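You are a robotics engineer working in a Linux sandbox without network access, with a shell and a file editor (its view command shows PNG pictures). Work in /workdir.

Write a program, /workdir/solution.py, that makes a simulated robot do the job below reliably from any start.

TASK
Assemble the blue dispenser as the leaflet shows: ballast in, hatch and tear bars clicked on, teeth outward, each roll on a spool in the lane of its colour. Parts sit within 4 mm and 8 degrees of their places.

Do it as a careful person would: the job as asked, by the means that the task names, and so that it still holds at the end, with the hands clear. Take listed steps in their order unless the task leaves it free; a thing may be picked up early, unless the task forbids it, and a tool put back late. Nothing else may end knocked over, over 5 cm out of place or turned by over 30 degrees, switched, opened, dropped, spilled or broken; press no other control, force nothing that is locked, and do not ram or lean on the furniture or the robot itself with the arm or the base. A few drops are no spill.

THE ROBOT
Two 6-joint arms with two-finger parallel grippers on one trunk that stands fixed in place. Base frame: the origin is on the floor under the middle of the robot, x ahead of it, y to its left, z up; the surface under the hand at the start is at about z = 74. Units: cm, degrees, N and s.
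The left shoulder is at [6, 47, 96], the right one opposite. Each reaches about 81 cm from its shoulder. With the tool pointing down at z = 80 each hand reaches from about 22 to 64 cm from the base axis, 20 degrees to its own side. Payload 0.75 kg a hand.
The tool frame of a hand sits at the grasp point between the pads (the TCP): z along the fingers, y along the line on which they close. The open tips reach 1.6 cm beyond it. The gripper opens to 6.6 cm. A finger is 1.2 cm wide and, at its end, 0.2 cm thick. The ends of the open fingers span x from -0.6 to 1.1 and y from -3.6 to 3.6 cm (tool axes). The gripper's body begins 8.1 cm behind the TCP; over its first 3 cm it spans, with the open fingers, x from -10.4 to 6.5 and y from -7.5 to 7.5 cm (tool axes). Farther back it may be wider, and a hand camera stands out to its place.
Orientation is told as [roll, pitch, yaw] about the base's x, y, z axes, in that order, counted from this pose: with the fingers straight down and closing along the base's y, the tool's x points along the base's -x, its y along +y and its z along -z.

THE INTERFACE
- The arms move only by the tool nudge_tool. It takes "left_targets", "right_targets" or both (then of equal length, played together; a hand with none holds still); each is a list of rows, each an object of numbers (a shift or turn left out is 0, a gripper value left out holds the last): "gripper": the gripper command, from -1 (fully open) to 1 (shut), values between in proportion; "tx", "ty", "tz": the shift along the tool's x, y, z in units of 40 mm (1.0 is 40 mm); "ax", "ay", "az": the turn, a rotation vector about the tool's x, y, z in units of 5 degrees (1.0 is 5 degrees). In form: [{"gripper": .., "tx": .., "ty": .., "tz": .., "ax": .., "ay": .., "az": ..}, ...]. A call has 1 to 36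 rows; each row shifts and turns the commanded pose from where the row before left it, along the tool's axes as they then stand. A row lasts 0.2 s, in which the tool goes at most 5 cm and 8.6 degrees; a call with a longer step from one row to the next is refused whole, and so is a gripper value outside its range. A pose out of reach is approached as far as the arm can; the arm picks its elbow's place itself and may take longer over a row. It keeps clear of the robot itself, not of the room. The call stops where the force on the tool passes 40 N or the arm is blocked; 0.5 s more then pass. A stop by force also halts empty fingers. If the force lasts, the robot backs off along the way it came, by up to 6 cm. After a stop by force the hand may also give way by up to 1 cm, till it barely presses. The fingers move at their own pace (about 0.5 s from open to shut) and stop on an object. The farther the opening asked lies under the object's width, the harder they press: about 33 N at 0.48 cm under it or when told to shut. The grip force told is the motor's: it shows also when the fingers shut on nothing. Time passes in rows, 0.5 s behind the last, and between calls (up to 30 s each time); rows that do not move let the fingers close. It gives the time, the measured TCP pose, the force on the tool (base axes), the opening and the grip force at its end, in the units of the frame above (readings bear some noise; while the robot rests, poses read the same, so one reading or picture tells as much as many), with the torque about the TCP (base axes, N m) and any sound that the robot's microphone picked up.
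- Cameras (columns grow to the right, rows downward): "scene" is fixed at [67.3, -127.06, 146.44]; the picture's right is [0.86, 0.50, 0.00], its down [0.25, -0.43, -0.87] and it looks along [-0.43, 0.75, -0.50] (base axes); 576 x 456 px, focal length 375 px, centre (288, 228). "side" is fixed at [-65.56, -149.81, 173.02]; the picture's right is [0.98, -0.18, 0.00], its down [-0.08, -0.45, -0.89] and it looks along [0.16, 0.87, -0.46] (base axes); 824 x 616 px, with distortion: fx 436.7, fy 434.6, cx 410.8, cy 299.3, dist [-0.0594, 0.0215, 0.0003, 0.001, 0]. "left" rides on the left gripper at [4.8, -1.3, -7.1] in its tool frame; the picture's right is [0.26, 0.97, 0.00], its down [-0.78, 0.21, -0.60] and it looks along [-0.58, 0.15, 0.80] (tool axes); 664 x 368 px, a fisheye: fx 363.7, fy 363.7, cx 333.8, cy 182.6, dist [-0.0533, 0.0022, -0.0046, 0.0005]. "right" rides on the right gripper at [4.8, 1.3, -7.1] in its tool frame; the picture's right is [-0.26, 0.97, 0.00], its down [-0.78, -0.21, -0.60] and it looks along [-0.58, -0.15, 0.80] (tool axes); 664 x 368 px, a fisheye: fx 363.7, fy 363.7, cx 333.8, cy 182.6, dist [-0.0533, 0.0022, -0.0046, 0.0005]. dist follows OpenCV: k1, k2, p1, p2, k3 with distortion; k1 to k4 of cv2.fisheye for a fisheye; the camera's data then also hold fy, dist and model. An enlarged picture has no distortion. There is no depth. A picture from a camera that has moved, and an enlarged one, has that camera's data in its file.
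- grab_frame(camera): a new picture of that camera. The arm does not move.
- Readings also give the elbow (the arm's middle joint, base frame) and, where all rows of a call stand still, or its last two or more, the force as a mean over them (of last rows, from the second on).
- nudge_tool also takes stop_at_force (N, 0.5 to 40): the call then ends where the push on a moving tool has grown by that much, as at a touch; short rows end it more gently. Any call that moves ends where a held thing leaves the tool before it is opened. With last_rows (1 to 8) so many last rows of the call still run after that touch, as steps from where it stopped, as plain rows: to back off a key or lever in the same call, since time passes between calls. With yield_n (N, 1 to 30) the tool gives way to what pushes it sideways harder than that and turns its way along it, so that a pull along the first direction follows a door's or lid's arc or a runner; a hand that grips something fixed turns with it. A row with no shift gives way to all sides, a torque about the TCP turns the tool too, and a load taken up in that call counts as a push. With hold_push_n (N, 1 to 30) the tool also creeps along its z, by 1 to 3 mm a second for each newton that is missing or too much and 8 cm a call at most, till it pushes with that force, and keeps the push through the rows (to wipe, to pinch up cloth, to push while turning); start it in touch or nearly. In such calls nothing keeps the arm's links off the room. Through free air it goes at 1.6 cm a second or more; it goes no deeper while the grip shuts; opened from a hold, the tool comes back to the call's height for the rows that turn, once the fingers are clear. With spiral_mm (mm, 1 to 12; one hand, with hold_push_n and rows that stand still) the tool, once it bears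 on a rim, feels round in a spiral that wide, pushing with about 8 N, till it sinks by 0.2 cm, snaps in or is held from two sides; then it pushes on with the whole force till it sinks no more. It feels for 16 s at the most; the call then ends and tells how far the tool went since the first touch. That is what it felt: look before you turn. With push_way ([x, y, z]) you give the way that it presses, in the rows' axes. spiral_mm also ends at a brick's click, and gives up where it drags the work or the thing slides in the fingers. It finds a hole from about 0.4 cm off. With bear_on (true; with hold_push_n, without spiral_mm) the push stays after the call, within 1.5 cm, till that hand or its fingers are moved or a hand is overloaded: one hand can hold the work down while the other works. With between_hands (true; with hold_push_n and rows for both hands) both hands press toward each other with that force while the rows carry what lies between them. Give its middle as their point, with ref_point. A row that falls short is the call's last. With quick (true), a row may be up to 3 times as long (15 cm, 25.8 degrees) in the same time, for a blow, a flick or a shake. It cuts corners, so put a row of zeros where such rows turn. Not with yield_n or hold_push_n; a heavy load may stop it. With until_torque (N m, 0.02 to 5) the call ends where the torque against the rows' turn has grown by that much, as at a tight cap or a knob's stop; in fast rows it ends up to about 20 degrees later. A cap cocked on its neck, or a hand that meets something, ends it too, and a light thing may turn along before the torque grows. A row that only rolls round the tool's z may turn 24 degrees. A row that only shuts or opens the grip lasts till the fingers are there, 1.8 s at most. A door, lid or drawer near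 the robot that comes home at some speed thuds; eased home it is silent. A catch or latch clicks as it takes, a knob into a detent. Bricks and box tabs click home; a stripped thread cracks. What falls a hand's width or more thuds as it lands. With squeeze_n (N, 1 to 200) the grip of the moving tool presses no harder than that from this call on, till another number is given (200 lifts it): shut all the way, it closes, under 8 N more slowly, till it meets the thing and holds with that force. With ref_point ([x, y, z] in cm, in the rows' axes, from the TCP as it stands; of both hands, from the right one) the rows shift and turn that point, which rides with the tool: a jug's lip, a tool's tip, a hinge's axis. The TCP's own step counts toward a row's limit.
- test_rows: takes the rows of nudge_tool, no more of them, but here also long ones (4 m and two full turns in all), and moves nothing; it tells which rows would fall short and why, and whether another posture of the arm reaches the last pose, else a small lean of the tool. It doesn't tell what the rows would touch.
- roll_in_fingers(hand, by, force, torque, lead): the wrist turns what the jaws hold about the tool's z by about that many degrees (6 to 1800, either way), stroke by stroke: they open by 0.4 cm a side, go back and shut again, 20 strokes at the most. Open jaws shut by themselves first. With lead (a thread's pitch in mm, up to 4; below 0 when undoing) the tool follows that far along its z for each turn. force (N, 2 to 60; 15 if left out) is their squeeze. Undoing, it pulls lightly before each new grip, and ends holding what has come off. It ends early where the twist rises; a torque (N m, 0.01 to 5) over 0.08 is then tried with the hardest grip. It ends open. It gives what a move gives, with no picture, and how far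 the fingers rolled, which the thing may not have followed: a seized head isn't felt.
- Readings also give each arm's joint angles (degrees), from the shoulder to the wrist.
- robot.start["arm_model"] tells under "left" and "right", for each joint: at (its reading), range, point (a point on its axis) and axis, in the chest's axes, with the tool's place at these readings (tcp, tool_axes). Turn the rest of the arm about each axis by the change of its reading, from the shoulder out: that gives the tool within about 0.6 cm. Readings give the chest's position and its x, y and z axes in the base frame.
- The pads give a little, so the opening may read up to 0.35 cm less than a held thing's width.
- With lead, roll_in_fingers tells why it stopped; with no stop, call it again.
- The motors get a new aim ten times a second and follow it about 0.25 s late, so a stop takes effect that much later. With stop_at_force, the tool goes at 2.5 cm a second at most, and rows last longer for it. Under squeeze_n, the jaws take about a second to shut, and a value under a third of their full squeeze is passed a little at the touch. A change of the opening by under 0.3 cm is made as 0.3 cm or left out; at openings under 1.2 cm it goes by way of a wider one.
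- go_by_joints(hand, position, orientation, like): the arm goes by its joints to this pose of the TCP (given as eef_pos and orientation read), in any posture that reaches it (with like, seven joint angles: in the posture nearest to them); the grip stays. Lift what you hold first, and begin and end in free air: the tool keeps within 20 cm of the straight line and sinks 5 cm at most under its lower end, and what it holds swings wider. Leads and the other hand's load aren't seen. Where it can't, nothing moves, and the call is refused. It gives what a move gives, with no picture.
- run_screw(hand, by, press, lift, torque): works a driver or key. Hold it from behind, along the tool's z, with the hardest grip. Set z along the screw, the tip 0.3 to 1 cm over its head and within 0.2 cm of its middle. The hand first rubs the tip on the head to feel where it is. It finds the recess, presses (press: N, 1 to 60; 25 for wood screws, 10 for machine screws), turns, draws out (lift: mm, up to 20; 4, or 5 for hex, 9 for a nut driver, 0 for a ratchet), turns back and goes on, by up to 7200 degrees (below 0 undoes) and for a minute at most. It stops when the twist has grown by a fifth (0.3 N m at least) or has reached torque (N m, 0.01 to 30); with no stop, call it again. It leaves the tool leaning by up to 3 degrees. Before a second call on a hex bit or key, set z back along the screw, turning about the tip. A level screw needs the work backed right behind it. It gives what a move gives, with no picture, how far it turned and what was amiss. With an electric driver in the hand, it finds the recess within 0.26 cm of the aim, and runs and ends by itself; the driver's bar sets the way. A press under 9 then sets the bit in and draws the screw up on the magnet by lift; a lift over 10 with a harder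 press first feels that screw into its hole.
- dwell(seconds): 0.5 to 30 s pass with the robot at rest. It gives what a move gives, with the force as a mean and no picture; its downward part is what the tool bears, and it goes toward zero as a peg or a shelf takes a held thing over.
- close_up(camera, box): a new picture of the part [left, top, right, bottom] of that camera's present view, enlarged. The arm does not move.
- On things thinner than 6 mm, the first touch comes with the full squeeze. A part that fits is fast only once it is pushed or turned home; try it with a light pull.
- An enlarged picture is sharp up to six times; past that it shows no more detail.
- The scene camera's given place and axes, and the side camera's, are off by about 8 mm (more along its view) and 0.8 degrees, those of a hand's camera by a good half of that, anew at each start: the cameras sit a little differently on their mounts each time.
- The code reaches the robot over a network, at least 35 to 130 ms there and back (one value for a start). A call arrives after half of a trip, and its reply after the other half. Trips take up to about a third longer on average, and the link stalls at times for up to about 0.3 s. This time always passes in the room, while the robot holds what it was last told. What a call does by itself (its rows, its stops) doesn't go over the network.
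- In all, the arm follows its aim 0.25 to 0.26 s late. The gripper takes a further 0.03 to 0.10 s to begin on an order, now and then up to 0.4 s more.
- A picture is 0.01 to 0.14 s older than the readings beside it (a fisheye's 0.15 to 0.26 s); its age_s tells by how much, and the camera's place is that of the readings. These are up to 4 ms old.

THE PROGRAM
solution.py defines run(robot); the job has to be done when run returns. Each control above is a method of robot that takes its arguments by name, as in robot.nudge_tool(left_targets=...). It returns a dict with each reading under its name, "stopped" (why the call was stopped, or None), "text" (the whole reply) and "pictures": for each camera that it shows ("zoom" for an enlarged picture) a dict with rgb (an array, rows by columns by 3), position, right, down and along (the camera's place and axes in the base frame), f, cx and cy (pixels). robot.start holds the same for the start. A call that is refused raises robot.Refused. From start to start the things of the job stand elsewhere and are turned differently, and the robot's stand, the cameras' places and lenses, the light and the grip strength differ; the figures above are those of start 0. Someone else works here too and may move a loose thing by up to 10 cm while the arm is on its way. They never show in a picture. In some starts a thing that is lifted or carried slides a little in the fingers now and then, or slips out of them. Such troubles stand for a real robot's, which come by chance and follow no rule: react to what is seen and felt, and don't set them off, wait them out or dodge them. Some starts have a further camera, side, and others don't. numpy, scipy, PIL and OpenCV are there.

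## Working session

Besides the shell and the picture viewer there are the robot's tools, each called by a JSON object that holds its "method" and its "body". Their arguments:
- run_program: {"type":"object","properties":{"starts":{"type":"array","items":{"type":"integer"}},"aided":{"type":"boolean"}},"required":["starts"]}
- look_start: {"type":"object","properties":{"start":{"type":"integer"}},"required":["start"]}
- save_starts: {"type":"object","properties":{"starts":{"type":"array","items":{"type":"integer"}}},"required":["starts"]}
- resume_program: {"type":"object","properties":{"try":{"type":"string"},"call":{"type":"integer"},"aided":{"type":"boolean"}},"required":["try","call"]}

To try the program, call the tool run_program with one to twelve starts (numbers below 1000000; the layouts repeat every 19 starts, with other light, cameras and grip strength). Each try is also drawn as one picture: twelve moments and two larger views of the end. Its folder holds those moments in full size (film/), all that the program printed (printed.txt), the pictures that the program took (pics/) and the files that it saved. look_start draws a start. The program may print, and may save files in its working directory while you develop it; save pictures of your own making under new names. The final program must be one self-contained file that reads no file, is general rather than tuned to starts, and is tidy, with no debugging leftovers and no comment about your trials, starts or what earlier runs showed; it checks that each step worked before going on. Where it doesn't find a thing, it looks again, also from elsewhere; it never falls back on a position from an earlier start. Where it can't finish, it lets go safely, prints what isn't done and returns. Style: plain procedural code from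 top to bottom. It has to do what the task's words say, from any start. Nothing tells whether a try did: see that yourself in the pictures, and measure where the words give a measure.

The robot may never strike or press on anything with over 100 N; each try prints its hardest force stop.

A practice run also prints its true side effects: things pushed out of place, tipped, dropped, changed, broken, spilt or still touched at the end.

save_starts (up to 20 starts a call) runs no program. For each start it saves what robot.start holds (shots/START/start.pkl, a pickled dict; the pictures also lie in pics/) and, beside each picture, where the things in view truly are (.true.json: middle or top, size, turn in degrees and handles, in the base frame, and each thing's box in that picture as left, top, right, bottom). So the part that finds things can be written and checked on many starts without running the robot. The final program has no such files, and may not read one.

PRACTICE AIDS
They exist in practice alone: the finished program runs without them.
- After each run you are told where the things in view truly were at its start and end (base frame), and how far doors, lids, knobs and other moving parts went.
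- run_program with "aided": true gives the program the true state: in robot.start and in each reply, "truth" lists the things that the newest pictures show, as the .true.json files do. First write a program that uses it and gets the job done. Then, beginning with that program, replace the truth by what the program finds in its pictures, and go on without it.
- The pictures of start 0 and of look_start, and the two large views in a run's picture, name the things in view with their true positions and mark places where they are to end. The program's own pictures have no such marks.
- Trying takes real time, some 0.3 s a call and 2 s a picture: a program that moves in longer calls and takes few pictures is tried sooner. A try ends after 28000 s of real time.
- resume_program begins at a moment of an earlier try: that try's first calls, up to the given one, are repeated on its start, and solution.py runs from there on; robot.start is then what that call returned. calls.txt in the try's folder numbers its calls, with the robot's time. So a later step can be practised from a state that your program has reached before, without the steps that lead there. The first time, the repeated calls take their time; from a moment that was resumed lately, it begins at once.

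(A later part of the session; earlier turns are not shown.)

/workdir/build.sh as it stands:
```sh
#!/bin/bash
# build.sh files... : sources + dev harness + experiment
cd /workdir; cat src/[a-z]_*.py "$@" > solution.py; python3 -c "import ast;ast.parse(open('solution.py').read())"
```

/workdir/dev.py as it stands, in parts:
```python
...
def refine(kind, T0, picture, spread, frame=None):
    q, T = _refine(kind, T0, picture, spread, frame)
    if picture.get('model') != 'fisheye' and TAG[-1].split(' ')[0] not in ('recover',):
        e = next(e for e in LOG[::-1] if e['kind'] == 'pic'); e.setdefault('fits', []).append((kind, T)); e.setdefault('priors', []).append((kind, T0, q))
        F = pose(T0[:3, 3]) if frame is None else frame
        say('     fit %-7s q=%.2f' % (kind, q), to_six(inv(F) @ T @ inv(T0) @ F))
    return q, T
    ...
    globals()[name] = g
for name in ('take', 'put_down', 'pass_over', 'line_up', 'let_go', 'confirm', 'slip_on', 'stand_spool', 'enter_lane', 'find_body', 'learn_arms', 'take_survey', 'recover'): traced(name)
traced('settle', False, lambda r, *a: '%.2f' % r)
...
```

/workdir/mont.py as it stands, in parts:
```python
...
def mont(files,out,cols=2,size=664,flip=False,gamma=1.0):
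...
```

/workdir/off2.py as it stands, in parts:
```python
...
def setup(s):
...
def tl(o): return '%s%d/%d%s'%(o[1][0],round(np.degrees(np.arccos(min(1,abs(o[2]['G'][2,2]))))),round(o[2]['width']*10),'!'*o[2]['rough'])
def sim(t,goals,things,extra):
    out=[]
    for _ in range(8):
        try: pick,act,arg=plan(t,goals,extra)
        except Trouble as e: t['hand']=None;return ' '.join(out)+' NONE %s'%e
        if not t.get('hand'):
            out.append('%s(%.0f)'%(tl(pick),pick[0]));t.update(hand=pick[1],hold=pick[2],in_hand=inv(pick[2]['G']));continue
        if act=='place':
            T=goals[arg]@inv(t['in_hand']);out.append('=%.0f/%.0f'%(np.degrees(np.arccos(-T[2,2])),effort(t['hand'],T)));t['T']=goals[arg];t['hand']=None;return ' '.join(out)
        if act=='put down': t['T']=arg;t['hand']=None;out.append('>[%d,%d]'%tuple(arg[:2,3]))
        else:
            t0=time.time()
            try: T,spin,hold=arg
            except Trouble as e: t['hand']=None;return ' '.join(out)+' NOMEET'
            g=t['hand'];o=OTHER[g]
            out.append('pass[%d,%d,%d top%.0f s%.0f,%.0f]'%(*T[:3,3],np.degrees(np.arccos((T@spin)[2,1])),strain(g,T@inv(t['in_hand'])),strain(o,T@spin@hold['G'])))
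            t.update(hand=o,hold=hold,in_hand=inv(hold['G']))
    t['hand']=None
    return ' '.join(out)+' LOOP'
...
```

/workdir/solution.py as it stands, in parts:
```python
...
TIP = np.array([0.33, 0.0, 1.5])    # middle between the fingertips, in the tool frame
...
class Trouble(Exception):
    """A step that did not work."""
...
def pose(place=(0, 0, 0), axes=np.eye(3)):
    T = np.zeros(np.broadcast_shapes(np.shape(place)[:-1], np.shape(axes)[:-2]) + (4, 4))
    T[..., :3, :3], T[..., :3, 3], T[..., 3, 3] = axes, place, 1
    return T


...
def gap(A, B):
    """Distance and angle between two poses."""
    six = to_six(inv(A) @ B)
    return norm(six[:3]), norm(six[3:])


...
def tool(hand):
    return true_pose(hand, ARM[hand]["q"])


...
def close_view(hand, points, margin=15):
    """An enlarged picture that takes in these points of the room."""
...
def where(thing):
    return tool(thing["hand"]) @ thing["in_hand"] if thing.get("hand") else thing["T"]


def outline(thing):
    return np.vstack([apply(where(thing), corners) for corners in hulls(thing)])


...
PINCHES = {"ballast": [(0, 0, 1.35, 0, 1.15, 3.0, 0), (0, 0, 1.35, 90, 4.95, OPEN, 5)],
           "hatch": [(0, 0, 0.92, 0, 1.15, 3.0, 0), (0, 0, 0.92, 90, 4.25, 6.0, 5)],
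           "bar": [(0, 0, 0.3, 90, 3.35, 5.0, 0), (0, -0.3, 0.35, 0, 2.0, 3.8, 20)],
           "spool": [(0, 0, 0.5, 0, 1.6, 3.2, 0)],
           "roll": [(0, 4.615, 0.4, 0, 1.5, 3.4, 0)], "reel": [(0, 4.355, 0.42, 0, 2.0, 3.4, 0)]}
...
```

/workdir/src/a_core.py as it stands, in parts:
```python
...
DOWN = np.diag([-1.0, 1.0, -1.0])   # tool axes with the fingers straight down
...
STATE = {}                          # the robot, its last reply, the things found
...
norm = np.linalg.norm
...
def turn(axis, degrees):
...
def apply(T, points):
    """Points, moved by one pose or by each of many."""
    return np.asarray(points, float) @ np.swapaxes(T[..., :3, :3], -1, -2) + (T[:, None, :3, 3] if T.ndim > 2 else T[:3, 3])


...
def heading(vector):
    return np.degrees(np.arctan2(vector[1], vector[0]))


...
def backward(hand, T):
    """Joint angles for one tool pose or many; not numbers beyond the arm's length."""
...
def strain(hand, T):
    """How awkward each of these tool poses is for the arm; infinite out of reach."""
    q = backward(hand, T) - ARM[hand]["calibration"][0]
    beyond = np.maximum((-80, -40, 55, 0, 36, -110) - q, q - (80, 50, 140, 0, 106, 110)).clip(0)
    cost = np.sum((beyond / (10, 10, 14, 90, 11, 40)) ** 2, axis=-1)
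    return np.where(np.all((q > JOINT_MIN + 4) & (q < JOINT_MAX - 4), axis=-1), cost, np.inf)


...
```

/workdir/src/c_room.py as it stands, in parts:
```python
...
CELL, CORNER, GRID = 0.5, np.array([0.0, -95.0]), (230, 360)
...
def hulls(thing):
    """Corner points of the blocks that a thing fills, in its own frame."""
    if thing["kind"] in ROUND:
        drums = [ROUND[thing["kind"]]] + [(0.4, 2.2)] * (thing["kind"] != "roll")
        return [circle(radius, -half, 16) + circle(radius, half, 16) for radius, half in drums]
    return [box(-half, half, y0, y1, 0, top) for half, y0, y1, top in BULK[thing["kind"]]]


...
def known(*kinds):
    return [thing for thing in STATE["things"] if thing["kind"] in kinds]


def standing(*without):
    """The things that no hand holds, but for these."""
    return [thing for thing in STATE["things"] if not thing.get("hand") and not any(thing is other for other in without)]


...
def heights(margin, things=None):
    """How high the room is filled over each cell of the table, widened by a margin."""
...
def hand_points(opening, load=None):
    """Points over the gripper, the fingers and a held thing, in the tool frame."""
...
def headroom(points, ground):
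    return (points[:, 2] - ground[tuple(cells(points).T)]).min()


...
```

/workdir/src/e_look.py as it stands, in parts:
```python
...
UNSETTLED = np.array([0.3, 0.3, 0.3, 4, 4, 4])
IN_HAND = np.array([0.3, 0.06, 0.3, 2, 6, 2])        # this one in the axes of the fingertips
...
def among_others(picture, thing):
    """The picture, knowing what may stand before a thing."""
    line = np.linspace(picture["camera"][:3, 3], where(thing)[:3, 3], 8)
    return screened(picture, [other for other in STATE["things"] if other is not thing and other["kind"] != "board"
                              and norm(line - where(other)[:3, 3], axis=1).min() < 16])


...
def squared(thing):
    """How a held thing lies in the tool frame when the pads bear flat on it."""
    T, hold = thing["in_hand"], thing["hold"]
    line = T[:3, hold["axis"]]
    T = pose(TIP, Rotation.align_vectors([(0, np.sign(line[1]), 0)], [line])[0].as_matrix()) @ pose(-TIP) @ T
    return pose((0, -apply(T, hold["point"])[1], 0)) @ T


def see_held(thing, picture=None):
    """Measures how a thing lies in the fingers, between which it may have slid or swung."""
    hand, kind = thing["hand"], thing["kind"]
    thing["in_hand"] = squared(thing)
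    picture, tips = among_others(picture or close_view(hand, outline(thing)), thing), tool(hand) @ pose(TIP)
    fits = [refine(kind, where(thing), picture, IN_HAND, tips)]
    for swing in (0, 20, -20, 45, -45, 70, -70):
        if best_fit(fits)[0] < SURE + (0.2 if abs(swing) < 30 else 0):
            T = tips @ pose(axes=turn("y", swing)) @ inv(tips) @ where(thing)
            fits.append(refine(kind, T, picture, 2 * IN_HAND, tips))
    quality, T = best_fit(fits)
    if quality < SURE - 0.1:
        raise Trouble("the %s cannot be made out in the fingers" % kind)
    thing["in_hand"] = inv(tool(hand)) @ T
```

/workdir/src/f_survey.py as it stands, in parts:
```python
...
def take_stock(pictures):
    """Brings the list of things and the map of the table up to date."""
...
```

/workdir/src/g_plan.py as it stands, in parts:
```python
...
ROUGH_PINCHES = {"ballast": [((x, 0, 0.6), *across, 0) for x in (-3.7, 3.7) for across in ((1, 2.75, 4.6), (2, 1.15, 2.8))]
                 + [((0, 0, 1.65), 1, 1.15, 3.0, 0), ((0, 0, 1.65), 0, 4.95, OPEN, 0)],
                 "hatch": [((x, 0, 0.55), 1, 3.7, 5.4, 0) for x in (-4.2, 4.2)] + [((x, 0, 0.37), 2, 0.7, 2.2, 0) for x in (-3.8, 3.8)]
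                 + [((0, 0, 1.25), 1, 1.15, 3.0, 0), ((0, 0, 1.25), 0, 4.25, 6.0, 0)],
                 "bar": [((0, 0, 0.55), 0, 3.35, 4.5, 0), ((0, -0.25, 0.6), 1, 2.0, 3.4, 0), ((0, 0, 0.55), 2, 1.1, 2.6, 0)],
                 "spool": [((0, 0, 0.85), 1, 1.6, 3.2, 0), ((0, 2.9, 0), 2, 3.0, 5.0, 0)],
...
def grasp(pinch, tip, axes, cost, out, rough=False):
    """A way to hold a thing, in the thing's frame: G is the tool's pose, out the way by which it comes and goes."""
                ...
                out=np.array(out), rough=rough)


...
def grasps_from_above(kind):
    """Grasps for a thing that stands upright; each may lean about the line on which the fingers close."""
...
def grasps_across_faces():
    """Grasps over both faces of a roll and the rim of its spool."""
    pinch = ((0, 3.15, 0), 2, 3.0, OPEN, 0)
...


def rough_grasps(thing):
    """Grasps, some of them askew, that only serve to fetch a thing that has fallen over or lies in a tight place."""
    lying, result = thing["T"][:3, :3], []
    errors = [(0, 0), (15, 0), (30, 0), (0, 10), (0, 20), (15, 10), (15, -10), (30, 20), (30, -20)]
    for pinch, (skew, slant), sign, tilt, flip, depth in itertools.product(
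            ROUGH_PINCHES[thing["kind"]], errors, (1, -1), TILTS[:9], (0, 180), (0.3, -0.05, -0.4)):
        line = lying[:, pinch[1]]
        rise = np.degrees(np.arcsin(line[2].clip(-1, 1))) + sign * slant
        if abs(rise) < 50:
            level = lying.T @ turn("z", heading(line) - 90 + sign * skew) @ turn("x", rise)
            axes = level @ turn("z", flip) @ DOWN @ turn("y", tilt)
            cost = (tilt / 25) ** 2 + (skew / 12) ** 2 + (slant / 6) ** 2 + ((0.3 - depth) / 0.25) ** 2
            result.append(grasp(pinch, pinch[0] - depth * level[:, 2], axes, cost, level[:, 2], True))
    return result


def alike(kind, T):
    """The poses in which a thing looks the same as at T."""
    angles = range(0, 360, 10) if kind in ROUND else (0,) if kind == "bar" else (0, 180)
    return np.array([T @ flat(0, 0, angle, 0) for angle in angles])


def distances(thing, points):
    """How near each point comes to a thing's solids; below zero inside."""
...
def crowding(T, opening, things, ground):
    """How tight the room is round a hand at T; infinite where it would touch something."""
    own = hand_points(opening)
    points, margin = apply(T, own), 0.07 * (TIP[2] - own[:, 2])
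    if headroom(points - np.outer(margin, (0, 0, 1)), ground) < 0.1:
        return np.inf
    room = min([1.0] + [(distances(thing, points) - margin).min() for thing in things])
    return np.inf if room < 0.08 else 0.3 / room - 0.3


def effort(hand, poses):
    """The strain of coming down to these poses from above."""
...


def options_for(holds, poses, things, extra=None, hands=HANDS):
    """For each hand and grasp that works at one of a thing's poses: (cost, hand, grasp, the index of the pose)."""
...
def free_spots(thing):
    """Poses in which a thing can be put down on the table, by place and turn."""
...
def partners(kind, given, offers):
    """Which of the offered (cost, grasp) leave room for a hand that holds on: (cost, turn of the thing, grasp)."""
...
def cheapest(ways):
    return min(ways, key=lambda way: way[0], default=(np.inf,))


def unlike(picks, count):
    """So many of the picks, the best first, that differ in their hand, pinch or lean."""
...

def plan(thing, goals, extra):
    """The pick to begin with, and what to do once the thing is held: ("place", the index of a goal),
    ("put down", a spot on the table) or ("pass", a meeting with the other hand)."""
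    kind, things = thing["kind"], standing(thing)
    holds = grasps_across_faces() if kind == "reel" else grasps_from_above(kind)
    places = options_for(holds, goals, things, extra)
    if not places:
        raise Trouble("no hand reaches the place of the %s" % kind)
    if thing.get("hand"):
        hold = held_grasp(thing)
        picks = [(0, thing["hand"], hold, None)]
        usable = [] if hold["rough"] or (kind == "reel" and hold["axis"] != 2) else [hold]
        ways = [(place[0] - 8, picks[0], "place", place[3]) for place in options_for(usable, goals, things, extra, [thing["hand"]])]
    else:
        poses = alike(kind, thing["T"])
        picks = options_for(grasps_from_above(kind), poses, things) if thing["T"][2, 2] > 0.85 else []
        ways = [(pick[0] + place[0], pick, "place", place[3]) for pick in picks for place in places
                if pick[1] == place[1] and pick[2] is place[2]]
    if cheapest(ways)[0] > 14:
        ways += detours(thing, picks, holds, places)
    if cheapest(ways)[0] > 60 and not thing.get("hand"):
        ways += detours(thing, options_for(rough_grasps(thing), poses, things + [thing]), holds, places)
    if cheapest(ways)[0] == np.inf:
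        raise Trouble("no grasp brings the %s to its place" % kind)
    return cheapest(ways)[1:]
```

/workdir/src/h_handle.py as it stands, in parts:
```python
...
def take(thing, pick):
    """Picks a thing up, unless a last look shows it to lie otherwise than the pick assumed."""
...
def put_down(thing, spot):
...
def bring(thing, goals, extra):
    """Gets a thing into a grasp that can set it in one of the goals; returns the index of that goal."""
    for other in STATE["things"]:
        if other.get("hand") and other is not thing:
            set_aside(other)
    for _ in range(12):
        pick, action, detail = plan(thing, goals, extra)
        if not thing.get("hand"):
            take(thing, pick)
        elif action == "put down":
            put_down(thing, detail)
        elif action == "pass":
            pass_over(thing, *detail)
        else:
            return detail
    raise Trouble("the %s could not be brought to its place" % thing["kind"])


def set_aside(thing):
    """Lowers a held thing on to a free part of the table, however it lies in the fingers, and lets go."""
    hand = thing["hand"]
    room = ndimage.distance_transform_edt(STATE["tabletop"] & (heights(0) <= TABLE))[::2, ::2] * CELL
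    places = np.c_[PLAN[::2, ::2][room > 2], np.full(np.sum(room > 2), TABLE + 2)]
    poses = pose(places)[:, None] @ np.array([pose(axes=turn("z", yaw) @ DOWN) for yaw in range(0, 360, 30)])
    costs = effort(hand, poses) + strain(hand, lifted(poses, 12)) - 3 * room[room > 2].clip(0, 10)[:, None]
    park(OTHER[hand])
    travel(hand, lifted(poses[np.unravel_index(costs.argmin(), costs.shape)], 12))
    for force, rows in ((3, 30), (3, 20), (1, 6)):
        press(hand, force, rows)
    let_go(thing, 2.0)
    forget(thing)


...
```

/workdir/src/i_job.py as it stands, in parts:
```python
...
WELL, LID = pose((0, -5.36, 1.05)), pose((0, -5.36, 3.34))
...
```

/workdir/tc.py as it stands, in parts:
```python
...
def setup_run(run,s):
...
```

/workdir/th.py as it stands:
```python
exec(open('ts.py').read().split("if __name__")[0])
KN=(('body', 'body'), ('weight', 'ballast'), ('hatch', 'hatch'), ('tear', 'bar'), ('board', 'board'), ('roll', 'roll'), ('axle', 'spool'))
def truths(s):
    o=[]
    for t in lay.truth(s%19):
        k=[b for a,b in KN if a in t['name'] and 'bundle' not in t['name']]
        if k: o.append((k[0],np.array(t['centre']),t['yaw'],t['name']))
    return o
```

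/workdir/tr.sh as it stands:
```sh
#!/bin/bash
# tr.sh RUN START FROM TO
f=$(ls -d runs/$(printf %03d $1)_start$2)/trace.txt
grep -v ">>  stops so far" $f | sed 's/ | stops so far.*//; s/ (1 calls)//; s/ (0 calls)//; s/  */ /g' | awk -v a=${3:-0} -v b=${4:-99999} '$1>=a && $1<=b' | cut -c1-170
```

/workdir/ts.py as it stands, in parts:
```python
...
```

```bash
cd /workdir && pkill -f off2.py; python3 - <<'EOF'
p='/workdir/src/g_plan.py'; s=open(p).read()
s=s.replace('''    kind, things = thing["kind"], standing(thing)
    holds = grasps_across_faces() if kind == "reel" else grasps_from_above(kind)
''','''    kind, things, upright = thing["kind"], standing(thing), grasps_from_above(thing["kind"])
    holds = grasps_across_faces() if kind == "reel" else upright
''').replace("options_for(grasps_from_above(kind), poses, things) if","options_for(upright, poses, things) if")
open(p,'w').write(s)
EOF
cat > ts5.py <<'EOF'
exec(open('th.py').read())
for s in map(int,sys.argv[2:]):
    L=setup_run(sys.argv[1],s);P=[pic(e) for e in L if e['kind']=='pic' and e['tag'].strip() in('survey','take_survey')][:15];TR=truths(s%19);STATE['things']=STATE['things'][:1]
    STATE['clutter']=STATE['clutter']*1.;STATE['tabletop']=np.zeros(GRID,bool);t0=time.time();take_stock(P)
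    err=[(t['kind'],min(norm(d[1][:2]-t['T'][:2,3]) for d in TR if d[0]==t['kind'])) for t in STATE['things'][1:]]
    print(s,'%.0fs'%(time.time()-t0),len(STATE['things']),'worst %s %.1f'%max(err,key=lambda e:e[1]),flush=True)
EOF
(python3 off2.py 17 10 > o1.txt 2>&1 & python3 ts5.py 19 0 4 9 > o2.txt 2>&1; wait); cat o1.txt o2.txt | cut -c1-250
```

```text
17 36s W r36/50(5) >[58,-25] r14/12(1) =14/0 | H  NONE no grasp brings the hatch to its place | B r0/34(0) =0/0 | B r14/34(1) =14/0 | B r36/34(2) =36/4 | 
    R r26/15(1) =26/1 | L l0/20(0) pass[40,-1,92 top25 s1,0] =0/0 | 
    R l0/15(0) =0/0 | L l0/20(0) pass[40,2,93 top24 s1,0] =0/0 | 
    R l0/15(0) =0/0 | L l36/20(2) pass[35,6,93 top35 s0,0] =30/0
10 40s W r26/12(2) =26/1 | H r26/12(2) =26/1 | B r0/34(1) =0/1 | B r14/34(1) >[34,-7] r26/34(1) =26/0 | B r36/20(12) =36/0 | 
    R r44/15(2) =44/1 | L l0/20(0) pass[32,-11,90 top11 s1,0] =40/0 | 
    R l0/15(0) =0/0 | L l0/20(0) pass[31,-4,92 top2 s1,0] =52/3 | S l0/16(0) =0/0 | 
    R l0/15(0) =0/0 | L r44/20(4) pass[37,-8,84 top24 s0,0] =42/2
Traceback (most recent call last):
  File "/workdir/ts5.py", line 3, in <module>
    L=setup_run(sys.argv[1],s);P=[pic(e) for e in L if e['kind']=='pic' and e['tag'].strip() in('survey','take_survey')][:15];TR=truths(s%19);STATE['things']=STATE['things'][:1]
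                                                                            ^^^^^^^^^^^^^^
AttributeError: 'NoneType' object has no attribute 'strip'
```

```bash
cd /workdir && sed -i "s/e\['tag'\].strip()/str(e['tag']).strip()/" ts5.py; cat > t7.py <<'EOF'
__name__='x';exec(open('off2.py').read())
setup(17);B=known('body')[0]['T'];t=known('hatch')[0];print(t['T'][:3,3],heading(t['T'][:3,0]),B[:3,3],heading(B[:3,0]))
G=alike('hatch',B@LID);holds=grasps_from_above('hatch');th=standing(t)
pl=options_for(holds,G,th,1);print([(tl(p),round(p[0],1)) for p in pl])
pk=options_for(holds,alike('hatch',t['T']),th);print([(tl(p),round(p[0],1)) for p in pk])
t0=time.time();rg=rough_grasps(t);print(len(rg));pk=options_for(rg,alike('hatch',t['T']),th+[t]);print(time.time()-t0,len(pk),[(tl(p),round(p[0],1)) for p in unlike(pk,12)])
for p in unlike(pk,12): print(len(partners('hatch',p[2],[(q[0],q[2]) for q in pl[:12]])),end=' ')
EOF
(python3 t7.py > o1.txt 2>&1 & python3 ts5.py 19 0 4 9 > o2.txt 2>&1; wait); cat o1.txt o2.txt | sed 's/np.float64//g' | cut -c1-450
```

```text
[63.8  7.  74. ] -115.0 [44.4  -8.2  74.13] 67.0
[('r14/12', (0.9)), ('r14/12', (0.9)), ('r0/12', (0.9)), ('r0/12', (0.9)), ('r26/12', (1.0)), ('r26/12', (1.0)), ('r14/12', (1.5)), ('r14/12', (1.5)), ('r14/42', (3.1)), ('r14/42', (3.1)), ('r14/42', (3.1)), ('r14/42', (3.1)), ('r0/42', (3.2)), ('r0/42', (3.2)), ('r26/42', (3.6)), ('r26/42', (3.6))]
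[]
3888
2.3046135902404785 0 []
0 40s 13 worst roll 1.3
4 37s 13 worst bar 0.3
9 41s 13 worst bar 0.7
```

```bash
cd /workdir && cat > t8.py <<'EOF'
__name__='x';exec(open('off2.py').read())
ims=[]
for s in map(int,sys.argv[1:]):
    setup(s);im=np.full((480,800,3),255,np.uint8)
    for t in STATE['things']:
        for c in hulls(t):
            p=apply(t['T'],c);cv2.polylines(im,[cv2.convexHull(np.c_[(40-p[:,1])*8,(80-p[:,0])*8].astype(np.int32))],True,dict(hatch=(0,0,255),ballast=(0,160,0),body=(255,0,0)).get(t['kind'],(0,0,0)),1)
    ims.append(im)
mont(ims,'v/a.png',2,600)
EOF
python3 t8.py 17 12; grep -n "crowding\|def distances" old/src_020/g_plan.py | head -3
```

```text
52:def distances(thing, points):
63:def crowding(T, opening, things, ground):
87:            cost = costs[i] + crowding(poses[i] @ hold["G"], opening, things, ground)
```

View /workdir/v/a.png

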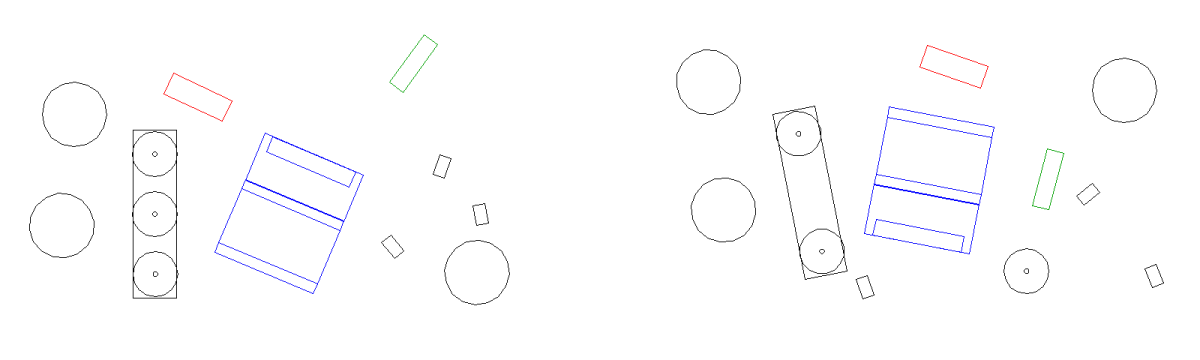

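```bash
cd /workdir && python3 - <<'EOF'
p='/workdir/src/g_plan.py'; s=open(p).read()
a=s.index('    lying, result = thing'); b=s.index('def alike')
s=s[:a]+'''    lying, result = thing["T"][:3, :3], []
    samples = STATE["random"].uniform((-1, -1, -52, -0.4), (1, 1, 52, 0.7), (2000, 4))
    for pinch, (skew, slant, tilt, depth), flip in itertools.product(ROUGH_PINCHES[thing["kind"]], samples, (0, 180)):
        line, skew, slant = lying[:, pinch[1]], skew * (16 if pinch[1] == 0 else 32), 24 * slant * abs(slant)
        rise = np.degrees(np.arcsin(line[2].clip(-1, 1))) + slant
        overlap = 0.55 + depth + np.radians(0.3 * abs(tilt) - 0.5 * pinch[2] * abs(slant))
        if abs(rise) < 50 and overlap > 0.35:
            level = lying.T @ turn("z", heading(line) - 90 + skew) @ turn("x", rise)
            axes = level @ turn("z", flip) @ DOWN @ turn("y", tilt)
            cost = (tilt / 25) ** 2 + (skew / 12) ** 2 + (slant / 6) ** 2 + ((1.1 - overlap) / 0.25) ** 2
            result.append(grasp(pinch, pinch[0] - depth * level[:, 2], axes, cost, level[:, 2], True))
    return result


'''+s[b:]
s=s.replace("ground) < 0.1:\n        return np.inf","ground) < 0.2:\n        return np.inf")
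open(p,'w').write(s)
EOF
python3 t7.py | sed 's/np.float64//g' | tail -3 | cut -c1-450
```

```text
[]
11744
4.8368165493011475 0 []
```

```bash
cd /workdir && cat >> t7.py <<'EOF'
print();ground=heights(.5,())
for tilt in (28,32,36,40,44):
  for skew in (0,10,20,30):
    for flip,sg in ((0,1),(180,-1),(0,-1),(180,1)):
        axes=turn('z',90+flip+skew)@DOWN@turn('y',sg*tilt);h=grasp(PINCHES['hatch'][1],np.array([0,0,.92+.5*abs(axes[2,0])]),axes,0,(0,0,1));T=t['T']@h['G']
        if not np.isfinite(strain('left',T)): continue
        own=hand_points(6.);pts=apply(T,own);m=.07*(1.5-own[:,2])
        r=[(round(float((distances(x,pts)-m).min()),2),x['kind'],own[(distances(x,pts)-m).argmin()]) for x in th+[t]]
        print(tilt,skew,flip,'%.1f %.1f'%(strain('left',T),effort('left',T)),backward('left',T).round(),'%.1f'%headroom(pts-np.outer(m,(0,0,1)),ground),sorted(r,key=lambda x:x[0])[:2])
EOF
python3 t7.py | sed 's/np.float64//g; s/array//g' | tail -n +6 | cut -c1-250
```

```text
36 0 180 4.2 4.2 [-37.  65.  46.  13.  34. 160.] 0.9 [(-0.74, 'spool', ([-10.5 ,  -0.73,  -8.9 ])), (0.19, 'hatch', ([-0.17, -2.99,  1.5 ]))]
40 0 0 2.6 2.6 [-37.  64.  50.  17.  28. -24.] 0.9 [(-0.45, 'spool', ([ 6.4 , -0.87, -6.6 ])), (0.19, 'hatch', ([ 0.83, -2.99,  1.5 ]))]
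40 0 180 3.8 3.8 [-37.  63.  53.  18.  26. 155.] 0.9 [(-0.73, 'spool', ([-10.5,  -2.2,  -8.9])), (-0.61, 'spool', ([-10.5 ,   2.2 , -11.83]))]
40 10 0 3.0 3.0 [-39.  66.  46.  28.  34. -43.] 0.9 [(-0.45, 'spool', ([ 6.4 ,  0.87, -6.6 ])), (0.19, 'hatch', ([ 0.83, -2.99,  1.5 ]))]
40 10 180 3.0 3.0 [-39.  65.  48.  29.  33. 136.] 0.9 [(-0.83, 'spool', ([-8.67, -2.2 , -8.9 ])), (-0.64, 'spool', ([-10.5 ,  -2.2 , -11.83]))]
44 0 0 3.4 3.4 [-37.  62.  56.  24.  21. -32.] 0.9 [(-0.8, 'spool', ([ 6.4,  2.6, -9.2])), (0.19, 'hatch', ([ 0.83, -2.99,  1.5 ]))]
44 0 180 4.5 4.5 [-37.  61.  58.  26.  19. 146.] 0.5 [(-0.95, 'spool', ([-10.5 ,   2.2 , -11.83])), (-0.75, 'spool', ([-10.5,  -2.2,  -8.9]))]
44 10 0 2.7 2.7 [-40.  64.  51.  37.  29. -52.] 0.9 [(-0.65, 'spool', ([ 6.4 ,  0.87, -7.9 ])), (0.19, 'hatch', ([ 0.83, -2.99,  1.5 ]))]
44 10 180 2.8 2.8 [-40.  63.  53.  39.  27. 125.] 0.5 [(-0.91, 'spool', ([-10.5 ,  -2.2 , -11.83])), (-0.8, 'spool', ([-8.67, -2.2 , -8.9 ]))]
```

```bash
cd /workdir && python3 - <<'EOF'
p='/workdir/src/g_plan.py'; s=open(p).read()
s=s.replace('''def plan(thing, goals, extra):
    """The pick to begin with, and what to do once the thing is held: ("place", the index of a goal),
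    ("put down", a spot on the table) or ("pass", a meeting with the other hand)."""
    kind, things, upright = thing["kind"], standing(thing), grasps_from_above(thing["kind"])
''','''def plan(thing, goals, extra, things):
    """A cost, the pick to begin with, and what to do once the thing is held: ("place", the index of a goal),
    ("put down", a spot on the table) or ("pass", a meeting with the other hand)."""
    kind, upright = thing["kind"], grasps_from_above(thing["kind"])
''')
s=s.replace('''    if cheapest(ways)[0] == np.inf:
        raise Trouble("no grasp brings the %s to its place" % kind)
    return cheapest(ways)[1:]''','''    return cheapest(ways)''')
s=s.replace("default=(np.inf,))","default=(np.inf, None, None, None))")
s=s.replace("(2000, 4))","(1200, 4))")
open(p,'w').write(s)
p='/workdir/src/h_handle.py'; s=open(p).read()
s=s.replace('''        pick, action, detail = plan(thing, goals, extra)
        if not thing.get("hand"):
            take(thing, pick)
''','''        cost, pick, action, detail = plan(thing, goals, extra, standing(thing))
        if cost == np.inf and thing.get("hand"):
            set_aside(thing)
            break
        elif cost == np.inf:
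            make_room(thing, goals, extra)
        elif not thing.get("hand"):
            take(thing, pick)
''')
s=s.replace('''def set_aside(thing):''','''def make_room(thing, goals, extra):
    """Moves away the loose part that keeps the hands from a thing."""
    for other in sorted(standing(thing), key=lambda other: gap(other["T"], thing["T"])[0])[:6]:
        if other["kind"] in PINCHES and "seat" not in other and plan(thing, goals, extra, standing(thing, other))[0] < np.inf:
            spots, free = free_spots(other)
            spots = spots[free & (norm((spots - thing["T"])[..., :2, 3], axis=-1) > 20)]
            spots = spots[np.argsort(norm(spots[:, :2, 3] - (42, other["T"][1, 3]), axis=1))[:200]]
            put_down(other, spots[bring(other, spots, 1.6)])
            return
    raise Trouble("no grasp brings the %s to its place" % thing["kind"])


def set_aside(thing):''')
open(p,'w').write(s)
p='/workdir/src/e_look.py'; s=open(p).read()
s=s.replace('''    thing["in_hand"] = squared(thing)
    picture, tips = among_others(picture or close_view(hand, outline(thing)), thing), tool(hand) @ pose(TIP)
    fits = [refine(kind, where(thing), picture, IN_HAND, tips)]
''','''    picture, tips = among_others(picture or close_view(hand, outline(thing)), thing), tool(hand) @ pose(TIP)
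    fits = [refine(kind, where(thing), picture, UNSETTLED, tips)] if thing["hold"]["rough"] else []
    thing["in_hand"] = squared(thing)
    fits.append(refine(kind, where(thing), picture, IN_HAND, tips))
''')
open(p,'w').write(s)
p='/workdir/off2.py'; s=open(p).read()
s=s.replace("try: pick,act,arg=plan(t,goals,extra)","try:\n            c,pick,act,arg=plan(t,goals,extra,standing(t))\n            if c==np.inf: raise Trouble('inf')")
open(p,'w').write(s)
p='/workdir/dev.py'; s=open(p).read()
s=s.replace("'take_survey', 'recover')","'take_survey', 'recover', 'make_room', 'set_aside')")
open(p,'w').write(s)
EOF
echo "STOP_AT_RECOVER = 3" > x.py; ./build.sh dev.py x.py; python3 -m pyflakes solution.py 2>&1 | head
```

```text
python3.13: No module named pyflakes
```

{"method": "run_program", "body": {"starts": [6,13], "aided": true}}

```text
start 6: the program crashed; ended at 0 s after 0 calls; force stops 0; side effects: none; picture: runs/021_start6/film.png
truly, at the start (base frame, cm): blue dispenser body middle [56.8, -13.8, 78.6], turned -66.0 degrees; axle spool middle [38.1, 5.2, 76.7], turned 98.0 degrees; cream stay tape roll middle [73.5, -39.4, 75.5], turned 164.0 degrees; axle spool middle [48.0, 6.6, 76.7], turned 98.0 degrees; purple stay tape roll middle [46.0, 19.0, 75.5], turned 11.0 degrees; axle spool middle [58.4, 24.5, 76.2], turned -21.0 degrees; red stay tape roll middle [32.4, 17.1, 75.5], turned -157.0 degrees; iron ballast weight middle [40.9, -29.7, 75.0], turned 47.0 degrees; steel tear bar middle [52.6, -40.9, 74.5], turned -131.0 degrees; steel tear bar middle [39.8, -12.9, 74.5], turned 47.0 degrees; steel tear bar middle [56.7, -49.4, 74.5], turned 131.0 degrees; black ballast hatch middle [59.2, -29.8, 74.9], turned 4.0 degrees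; spool board middle [48.0, 6.6, 74.6], turned -82.0 degrees
truly, at the end (base frame, cm): blue dispenser body middle [56.8, -13.8, 78.6], turned -66.0 degrees; axle spool middle [38.1, 5.2, 76.7], turned 98.0 degrees; cream stay tape roll middle [73.5, -39.4, 75.5], turned 164.0 degrees; axle spool middle [48.0, 6.6, 76.7], turned 98.0 degrees; purple stay tape roll middle [46.0, 19.0, 75.5], turned 11.0 degrees; axle spool middle [58.4, 24.5, 76.2], turned -21.0 degrees; red stay tape roll middle [32.4, 17.1, 75.5], turned -157.0 degrees; iron ballast weight middle [40.9, -29.7, 75.0], turned 47.0 degrees; steel tear bar middle [52.6, -40.9, 74.5], turned -131.0 degrees; steel tear bar middle [39.8, -12.9, 74.5], turned 47.0 degrees; steel tear bar middle [56.7, -49.4, 74.5], turned 131.0 degrees; black ballast hatch middle [59.2, -29.8, 74.9], turned 4.0 degrees; spool board middle [48.0, 6.6, 74.6], turned -82.0 degrees
Traceback (most recent call last):
  File "solution.py", line 1830, in <module>
    traced('shut_on', False, lambda r, h, *a: '%.2f' % ARM[h]['opening'])
    ~~~~~~^^^^^^^^^^^^^^^^^^^^^^^^^^^^^^^^^^^^^^^^^^^^^^^^^^^^^^^^^^^^^^^
  File "solution.py", line 1817, in traced
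    f = globals()[name]
        ~~~~~~~~~^^^^^^
KeyError: 'shut_on'

start 13: the program crashed; ended at 0 s after 0 calls; force stops 0; side effects: none; picture: runs/021_start13/film.png
truly, at the start (base frame, cm): blue dispenser body middle [47.5, -0.7, 78.6], turned -11.0 degrees; axle spool middle [41.8, 18.0, 76.7], turned 83.0 degrees; cream stay tape roll middle [54.0, -32.4, 75.5], turned 77.0 degrees; axle spool middle [51.7, 16.7, 76.7], turned 83.0 degrees; purple stay tape roll middle [67.1, 29.1, 75.5], turned -161.0 degrees; axle spool middle [61.6, 15.4, 76.7], turned 83.0 degrees; red stay tape roll middle [50.1, 30.4, 75.5], turned -107.0 degrees; iron ballast weight middle [33.4, -6.4, 75.0], turned 76.0 degrees; steel tear bar middle [44.8, -35.9, 74.5], turned -97.0 degrees; steel tear bar middle [64.5, -34.7, 74.5], turned -51.0 degrees; steel tear bar middle [62.5, -42.5, 74.5], turned 93.0 degrees; black ballast hatch middle [39.1, -19.3, 74.9], turned -51.0 degrees; spool board middle [51.7, 16.7, 74.6], turned -97.0 degrees
truly, at the end (base frame, cm): blue dispenser body middle [47.5, -0.7, 78.6], turned -11.0 degrees; axle spool middle [41.8, 18.0, 76.7], turned 83.0 degrees; cream stay tape roll middle [54.0, -32.4, 75.5], turned 77.0 degrees; axle spool middle [51.7, 16.7, 76.7], turned 83.0 degrees; purple stay tape roll middle [67.1, 29.1, 75.5], turned -161.0 degrees; axle spool middle [61.6, 15.4, 76.7], turned 83.0 degrees; red stay tape roll middle [50.1, 30.4, 75.5], turned -107.0 degrees; iron ballast weight middle [33.4, -6.4, 75.0], turned 76.0 degrees; steel tear bar middle [44.8, -35.9, 74.5], turned -97.0 degrees; steel tear bar middle [64.5, -34.7, 74.5], turned -51.0 degrees; steel tear bar middle [62.5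, -42.5, 74.5], turned 93.0 degrees; black ballast hatch middle [39.1, -19.3, 74.9], turned -51.0 degrees; spool board middle [51.7, 16.7, 74.6], turned -97.0 degrees
Traceback (most recent call last):
  File "solution.py", line 1830, in <module>
    traced('shut_on', False, lambda r, h, *a: '%.2f' % ARM[h]['opening'])
    ~~~~~~^^^^^^^^^^^^^^^^^^^^^^^^^^^^^^^^^^^^^^^^^^^^^^^^^^^^^^^^^^^^^^^
  File "solution.py", line 1817, in traced
    f = globals()[name]
        ~~~~~~~~~^^^^^^
KeyError: 'shut_on'
```

```bash
cd /workdir && cat > chk.py <<'EOF'
import runpy,dis,builtins,types,sys
g=runpy.run_path('solution.py');code=compile(open('solution.py').read(),'s','exec');used=set()
def walk(c):
    for i in dis.get_instructions(c):
        if i.opname in('LOAD_GLOBAL','LOAD_NAME'):
            used.add(i.argval)
            if i.opname=='LOAD_GLOBAL' and i.argval not in g and not hasattr(builtins,i.argval) and i.argval not in('CP','experiment'): print('UNDEFINED',i.argval,c.co_name)
    for k in c.co_consts:
        if isinstance(k,types.CodeType): walk(k)
walk(code);print('unused:',[n for n in g if n not in used and not n.startswith('__') and n!='run'])
EOF
sed -i 's/python3 -c .*/python3 chk.py/' build.sh; sed -i "s/traced('shut_on', False, lambda r, h, \*a/traced('seize', False, lambda r, t, h, *a/" dev.py; ./build.sh dev.py x.py
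```

```text
unused: ['STOP_AT_RECOVER']
```

{"method": "run_program", "body": {"starts": [6,13], "aided": true}}

```text
start 6: the program ran to its end; ended at 727 s after 341 calls; force stops 0; side effects: lane roll1 is still touched; picture: runs/022_start6/film.png
truly, at the start (base frame, cm): blue dispenser body middle [56.8, -13.8, 78.6], turned -66.0 degrees; axle spool middle [38.1, 5.2, 76.7], turned 98.0 degrees; cream stay tape roll middle [73.5, -39.4, 75.5], turned 164.0 degrees; axle spool middle [48.0, 6.6, 76.7], turned 98.0 degrees; purple stay tape roll middle [46.0, 19.0, 75.5], turned 11.0 degrees; axle spool middle [58.4, 24.5, 76.2], turned -21.0 degrees; red stay tape roll middle [32.4, 17.1, 75.5], turned -157.0 degrees; iron ballast weight middle [40.9, -29.7, 75.0], turned 47.0 degrees; steel tear bar middle [52.6, -40.9, 74.5], turned -131.0 degrees; steel tear bar middle [39.8, -12.9, 74.5], turned 47.0 degrees; steel tear bar middle [56.7, -49.4, 74.5], turned 131.0 degrees; black ballast hatch middle [59.2, -29.8, 74.9], turned 4.0 degrees; spool board middle [48.0, 6.6, 74.6], turned -82.0 degrees
truly, at the end (base frame, cm): blue dispenser body middle [56.6, -13.9, 78.6], turned -66.0 degrees; axle spool middle [36.8, 2.6, 77.4], turned 125.0 degrees; cream stay tape roll middle [36.8, 2.6, 76.7], turned -150.0 degrees; axle spool middle [47.9, 6.7, 76.7], turned 98.0 degrees; purple stay tape roll middle [46.0, 19.0, 75.5], turned 11.0 degrees; axle spool middle [58.4, 24.5, 76.2], turned -21.0 degrees; red stay tape roll middle [32.4, 17.1, 75.5], turned -157.0 degrees; iron ballast weight middle [51.6, -16.1, 76.4], turned -66.0 degrees; steel tear bar middle [45.4, -12.8, 81.8], turned -66.0 degrees; steel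 tear bar middle [50.0, -23.0, 81.8], turned -66.0 degrees; steel tear bar middle [47.7, -17.9, 81.8], turned -66.0 degrees; black ballast hatch middle [51.7, -16.1, 78.5], turned -66.0 degrees; spool board middle [47.9, 6.7, 74.6], turned -82.0 degrees
Looking again, as there is no free way for the right arm.
Looking again, as the reel is not where it was.
Looking again, as the spool is not where it was.
Looking again, as the roll is not where it was.
  checkpoint(); say('=====', step.__name__, 'real %.0f clock %s' % (time.time() - T0, STATE['robot'].reply['clock'])); return _attempt(step, arguments)
                                                                                                                                ~~~~~~~~^^^^^^^^^^^^^^^^^
  File "solution.py", line 1746, in attempt
    recover()
    ~~~~~~~^^
  File "solution.py", line 1845, in recover
    if globals().get('STOP_AT_RECOVER', 99) <= STATE.setdefault('recovers', 0): raise RuntimeError('too many recoveries')
                                                                                ^^^^^^^^^^^^^^^^^^^^^^^^^^^^^^^^^^^^^^^^^
RuntimeError: too many recoveries

seated 5 calls 341 real 1184

start 13: the program ran to its end; ended at 695 s after 343 calls; force stops 1, the hardest at 42 N; side effects: lane roll1 is still touched; lane spool1 is still touched; picture: runs/022_start13/film.png
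truly, at the start (base frame, cm): blue dispenser body middle [47.5, -0.7, 78.6], turned -11.0 degrees; axle spool middle [41.8, 18.0, 76.7], turned 83.0 degrees; cream stay tape roll middle [54.0, -32.4, 75.5], turned 77.0 degrees; axle spool middle [51.7, 16.7, 76.7], turned 83.0 degrees; purple stay tape roll middle [67.1, 29.1, 75.5], turned -161.0 degrees; axle spool middle [61.6, 15.4, 76.7], turned 83.0 degrees; red stay tape roll middle [50.1, 30.4, 75.5], turned -107.0 degrees; iron ballast weight middle [33.4, -6.4, 75.0], turned 76.0 degrees; steel tear bar middle [44.8, -35.9, 74.5], turned -97.0 degrees; steel tear bar middle [64.5, -34.7, 74.5], turned -51.0 degrees; steel tear bar middle [62.5, -42.5, 74.5], turned 93.0 degrees; black ballast hatch middle [39.1, -19.3, 74.9], turned -51.0 degrees; spool board middle [51.7, 16.7, 74.6], turned -97.0 degrees
truly, at the end (base frame, cm): blue dispenser body middle [47.5, -0.7, 78.6], turned -12.0 degrees; axle spool middle [29.8, 46.6, 95.0], turned 179.0 degrees; cream stay tape roll middle [29.3, 46.5, 96.6], turned -111.0 degrees; axle spool middle [51.1, 16.9, 76.7], turned 80.0 degrees; purple stay tape roll middle [67.1, 29.1, 75.5], turned -161.0 degrees; axle spool middle [61.1, 14.8, 76.7], turned 78.0 degrees; red stay tape roll middle [50.1, 30.4, 75.5], turned -107.0 degrees; iron ballast weight middle [46.5, -6.0, 76.4], turned 169.0 degrees; steel tear bar middle [45.6, -10.3, 81.8], turned -12.0 degrees; steel tear bar middle [51.0, -11.4, 81.8], turned -11.0 degrees; steel tear bar middle [40.1, -9.1, 81.8], turned -11.0 degrees; black ballast hatch middle [46.4, -6.0, 78.5], turned -12.0 degrees; bundle of white board middle [77.7, -51.9, 76.7], turned -106.0 degrees; spool board middle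 [51.2, 16.8, 74.6], turned -101.0 degrees; short partition middle [46.4, -62.4, 76.8], turned -103.0 degrees; short partition middle [42.0, -61.4, 76.8], turned -103.0 degrees
Looking again, as the spool is not where it was.
Looking again, as the spool is not where it was.
Looking again, as the spool is not where it was.
Looking again, as no spool is in sight.
  checkpoint(); say('=====', step.__name__, 'real %.0f clock %s' % (time.time() - T0, STATE['robot'].reply['clock'])); return _attempt(step, arguments)
                                                                                                                                ~~~~~~~~^^^^^^^^^^^^^^^^^
  File "solution.py", line 1746, in attempt
    recover()
    ~~~~~~~^^
  File "solution.py", line 1845, in recover
    if globals().get('STOP_AT_RECOVER', 99) <= STATE.setdefault('recovers', 0): raise RuntimeError('too many recoveries')
                                                                                ^^^^^^^^^^^^^^^^^^^^^^^^^^^^^^^^^^^^^^^^^
RuntimeError: too many recoveries

seated 5 calls 343 real 1403
```

```bash
cd /workdir; ./tr.sh 22 6 | grep "=====\|!!\|>>" | cut -c1-110; ./tr.sh 22 6 200 400 | grep -A70 "===== fit_roll" | grep -v "CHECK\|settle" | cut -c1-120
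```

```text
 65 ===== fit_ballast real 206 clock 142.6
 94 ===== fit_hatch real 301 clock 222.2
 118 >> heard: snap
 122 ===== fit_bar real 367 clock 273.2
 149 >> heard: snap
 153 ===== fit_bar real 475 clock 334.7
 171 >> heard: snap
 175 ===== fit_bar real 547 clock 374.0
 199 >> heard: snap
 203 ===== fit_roll real 644 clock 427.8
 211 !! line_up there is no free way for the right arm
 211 !! slip_on there is no free way for the right arm
 272 !! slip_on the reel is not where it was
 307 !! take the spool is not where it was
 307 !! stand_spool the spool is not where it was
 341 !! take the roll is not where it was
 341 !! slip_on the roll is not where it was
 203 ===== fit_roll real 644 clock 427.8
 203 slip_on roll
 203 plan (4.17 (2.11 right w1.5/t36 16) place 18)
 203 take roll (2.11 right w1.5/t36 16)
 205 fit roll q=0.97 [-0.06 0.04 -0.06 0.1 0.15 -1.47]
 209 seize 1.46 (4 calls)
 211 fit roll q=0.65 [-0.19 -0.12 0.31 0.17 -1.07 0.38]
 211 plan (-7.24 (0 right w1.5/t35 None) place 19)
 211 line_up roll spool [0. 0. 0.] 3.50
 211 !! line_up there is no free way for the right arm
 211 !! slip_on there is no free way for the right arm
 211 recover
 212 take_survey .
 244 take_stock body[57,-14] roll[33,17] roll[68,-54] roll[46,19] spool[38,5] spool[48,7] spool[59,25] board[48,7] hatch
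 244 slip_on roll
 244 plan (-7.25 (0 right w1.5/t35 None) place 19)
 244 line_up roll spool [0. 0. 0.] 3.50
 246 fit roll q=0.66 [-0.01 -0.13 0.1 0.8 -4.56 -0.23]
 246 fit spool q=0.77 [-0.14 -0.12 -0.02 -0. -0. -0. ]
 246 see_seat [-0.06 0.09 4.89] ang 5.3
 249 fit roll q=0.68 [-0.01 -0.13 0. 0.79 -0.01 -0.23]
 249 fit spool q=0.86 [ 0.08 0.04 -0.08 -0.09 -0. 0.03]
 249 see_seat [-0.02 -0.13 3.55] ang 0.1
 257 fit roll q=0.67 [ 0. -0.13 -0. 0.79 -0.02 -0.26]
 257 fit spool q=0.87 [ 0.02 -0. -0.07 -0.1 -0. -0. ]
 257 see_seat [-0.01 -0.11 3.51] ang 0.1
 264 fit roll q=0.70 [ 0. -0.13 -0.01 0.79 0.05 -0.33]
 264 fit spool q=0.88 [-0. 0.01 -0.07 -0.11 0.02 0.02]
 264 see_seat [0.02 0.03 3.51] ang 0.2
 266 press 3/16 [-0.04 0.23 2.83] ang 0.9 F [2.4, 3.7, 6.8]
 267 press 5/16 [-0. 0.26 2.65] ang 1.0 F [0.8, 3.7, 6.8]
 268 press 7/15 [0.12 0.18 0.97] ang 0.5 F [-0.5, 2.3, 6.6]
 269 press 1/8 [0.12 0.14 0.81] ang 0.5 F [-1.1, -1.2, 7.0]
 269 let_go roll 1.60
 272 fit reel q=0.22 [-0.34 -0.33 0.06 -0.31 -0.08 -0.01]
 272 fit reel q=0.21 [-0.48 -0.17 -0.03 -0.1 0.06 0.1 ]
 272 !! slip_on the reel is not where it was
 272 recover
 272 take_survey .
 304 take_stock body[57,-14] roll[33,17] roll[46,19] spool[48,7] spool[59,25] board[48,7] hatch[52,-16] ballast[52,-16] 
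 304 stand_spool spool
 304 plan (2.32 (1.04 left w1.6/t26 22) place 22)
 304 take spool (1.04 left w1.6/t26 22)
 307 fit spool q=0.21 [-0.43 -1.7 0.01 0.17 -0.21 -1.05]
 307 fit spool q=0.20 [-0.41 -1.73 0.01 0.16 -0.05 1.2 ]
 307 !! take the spool is not where it was
 307 !! stand_spool the spool is not where it was
 307 recover
 307 take_survey .
 338 take_stock body[57,-14] roll[33,17] roll[46,19] spool[48,7] spool[59,25] board[48,7] hatch[52,-16] ballast[52,-16] 
 338 slip_on roll
 338 plan (1.50 (0.41 left w1.5/t0 3) place 8)
 338 take roll (0.41 left w1.5/t0 3)
 341 fit roll q=0.28 [ 0.01 -0.9 0.03 0.19 0.1 0. ]
 341 fit roll q=0.25 [ 0.45 -1. 0.06 0.11 -0.02 -0.12]
 341 !! take the roll is not where it was
 341 !! slip_on the roll is not where it was
 341 END real 1184
```

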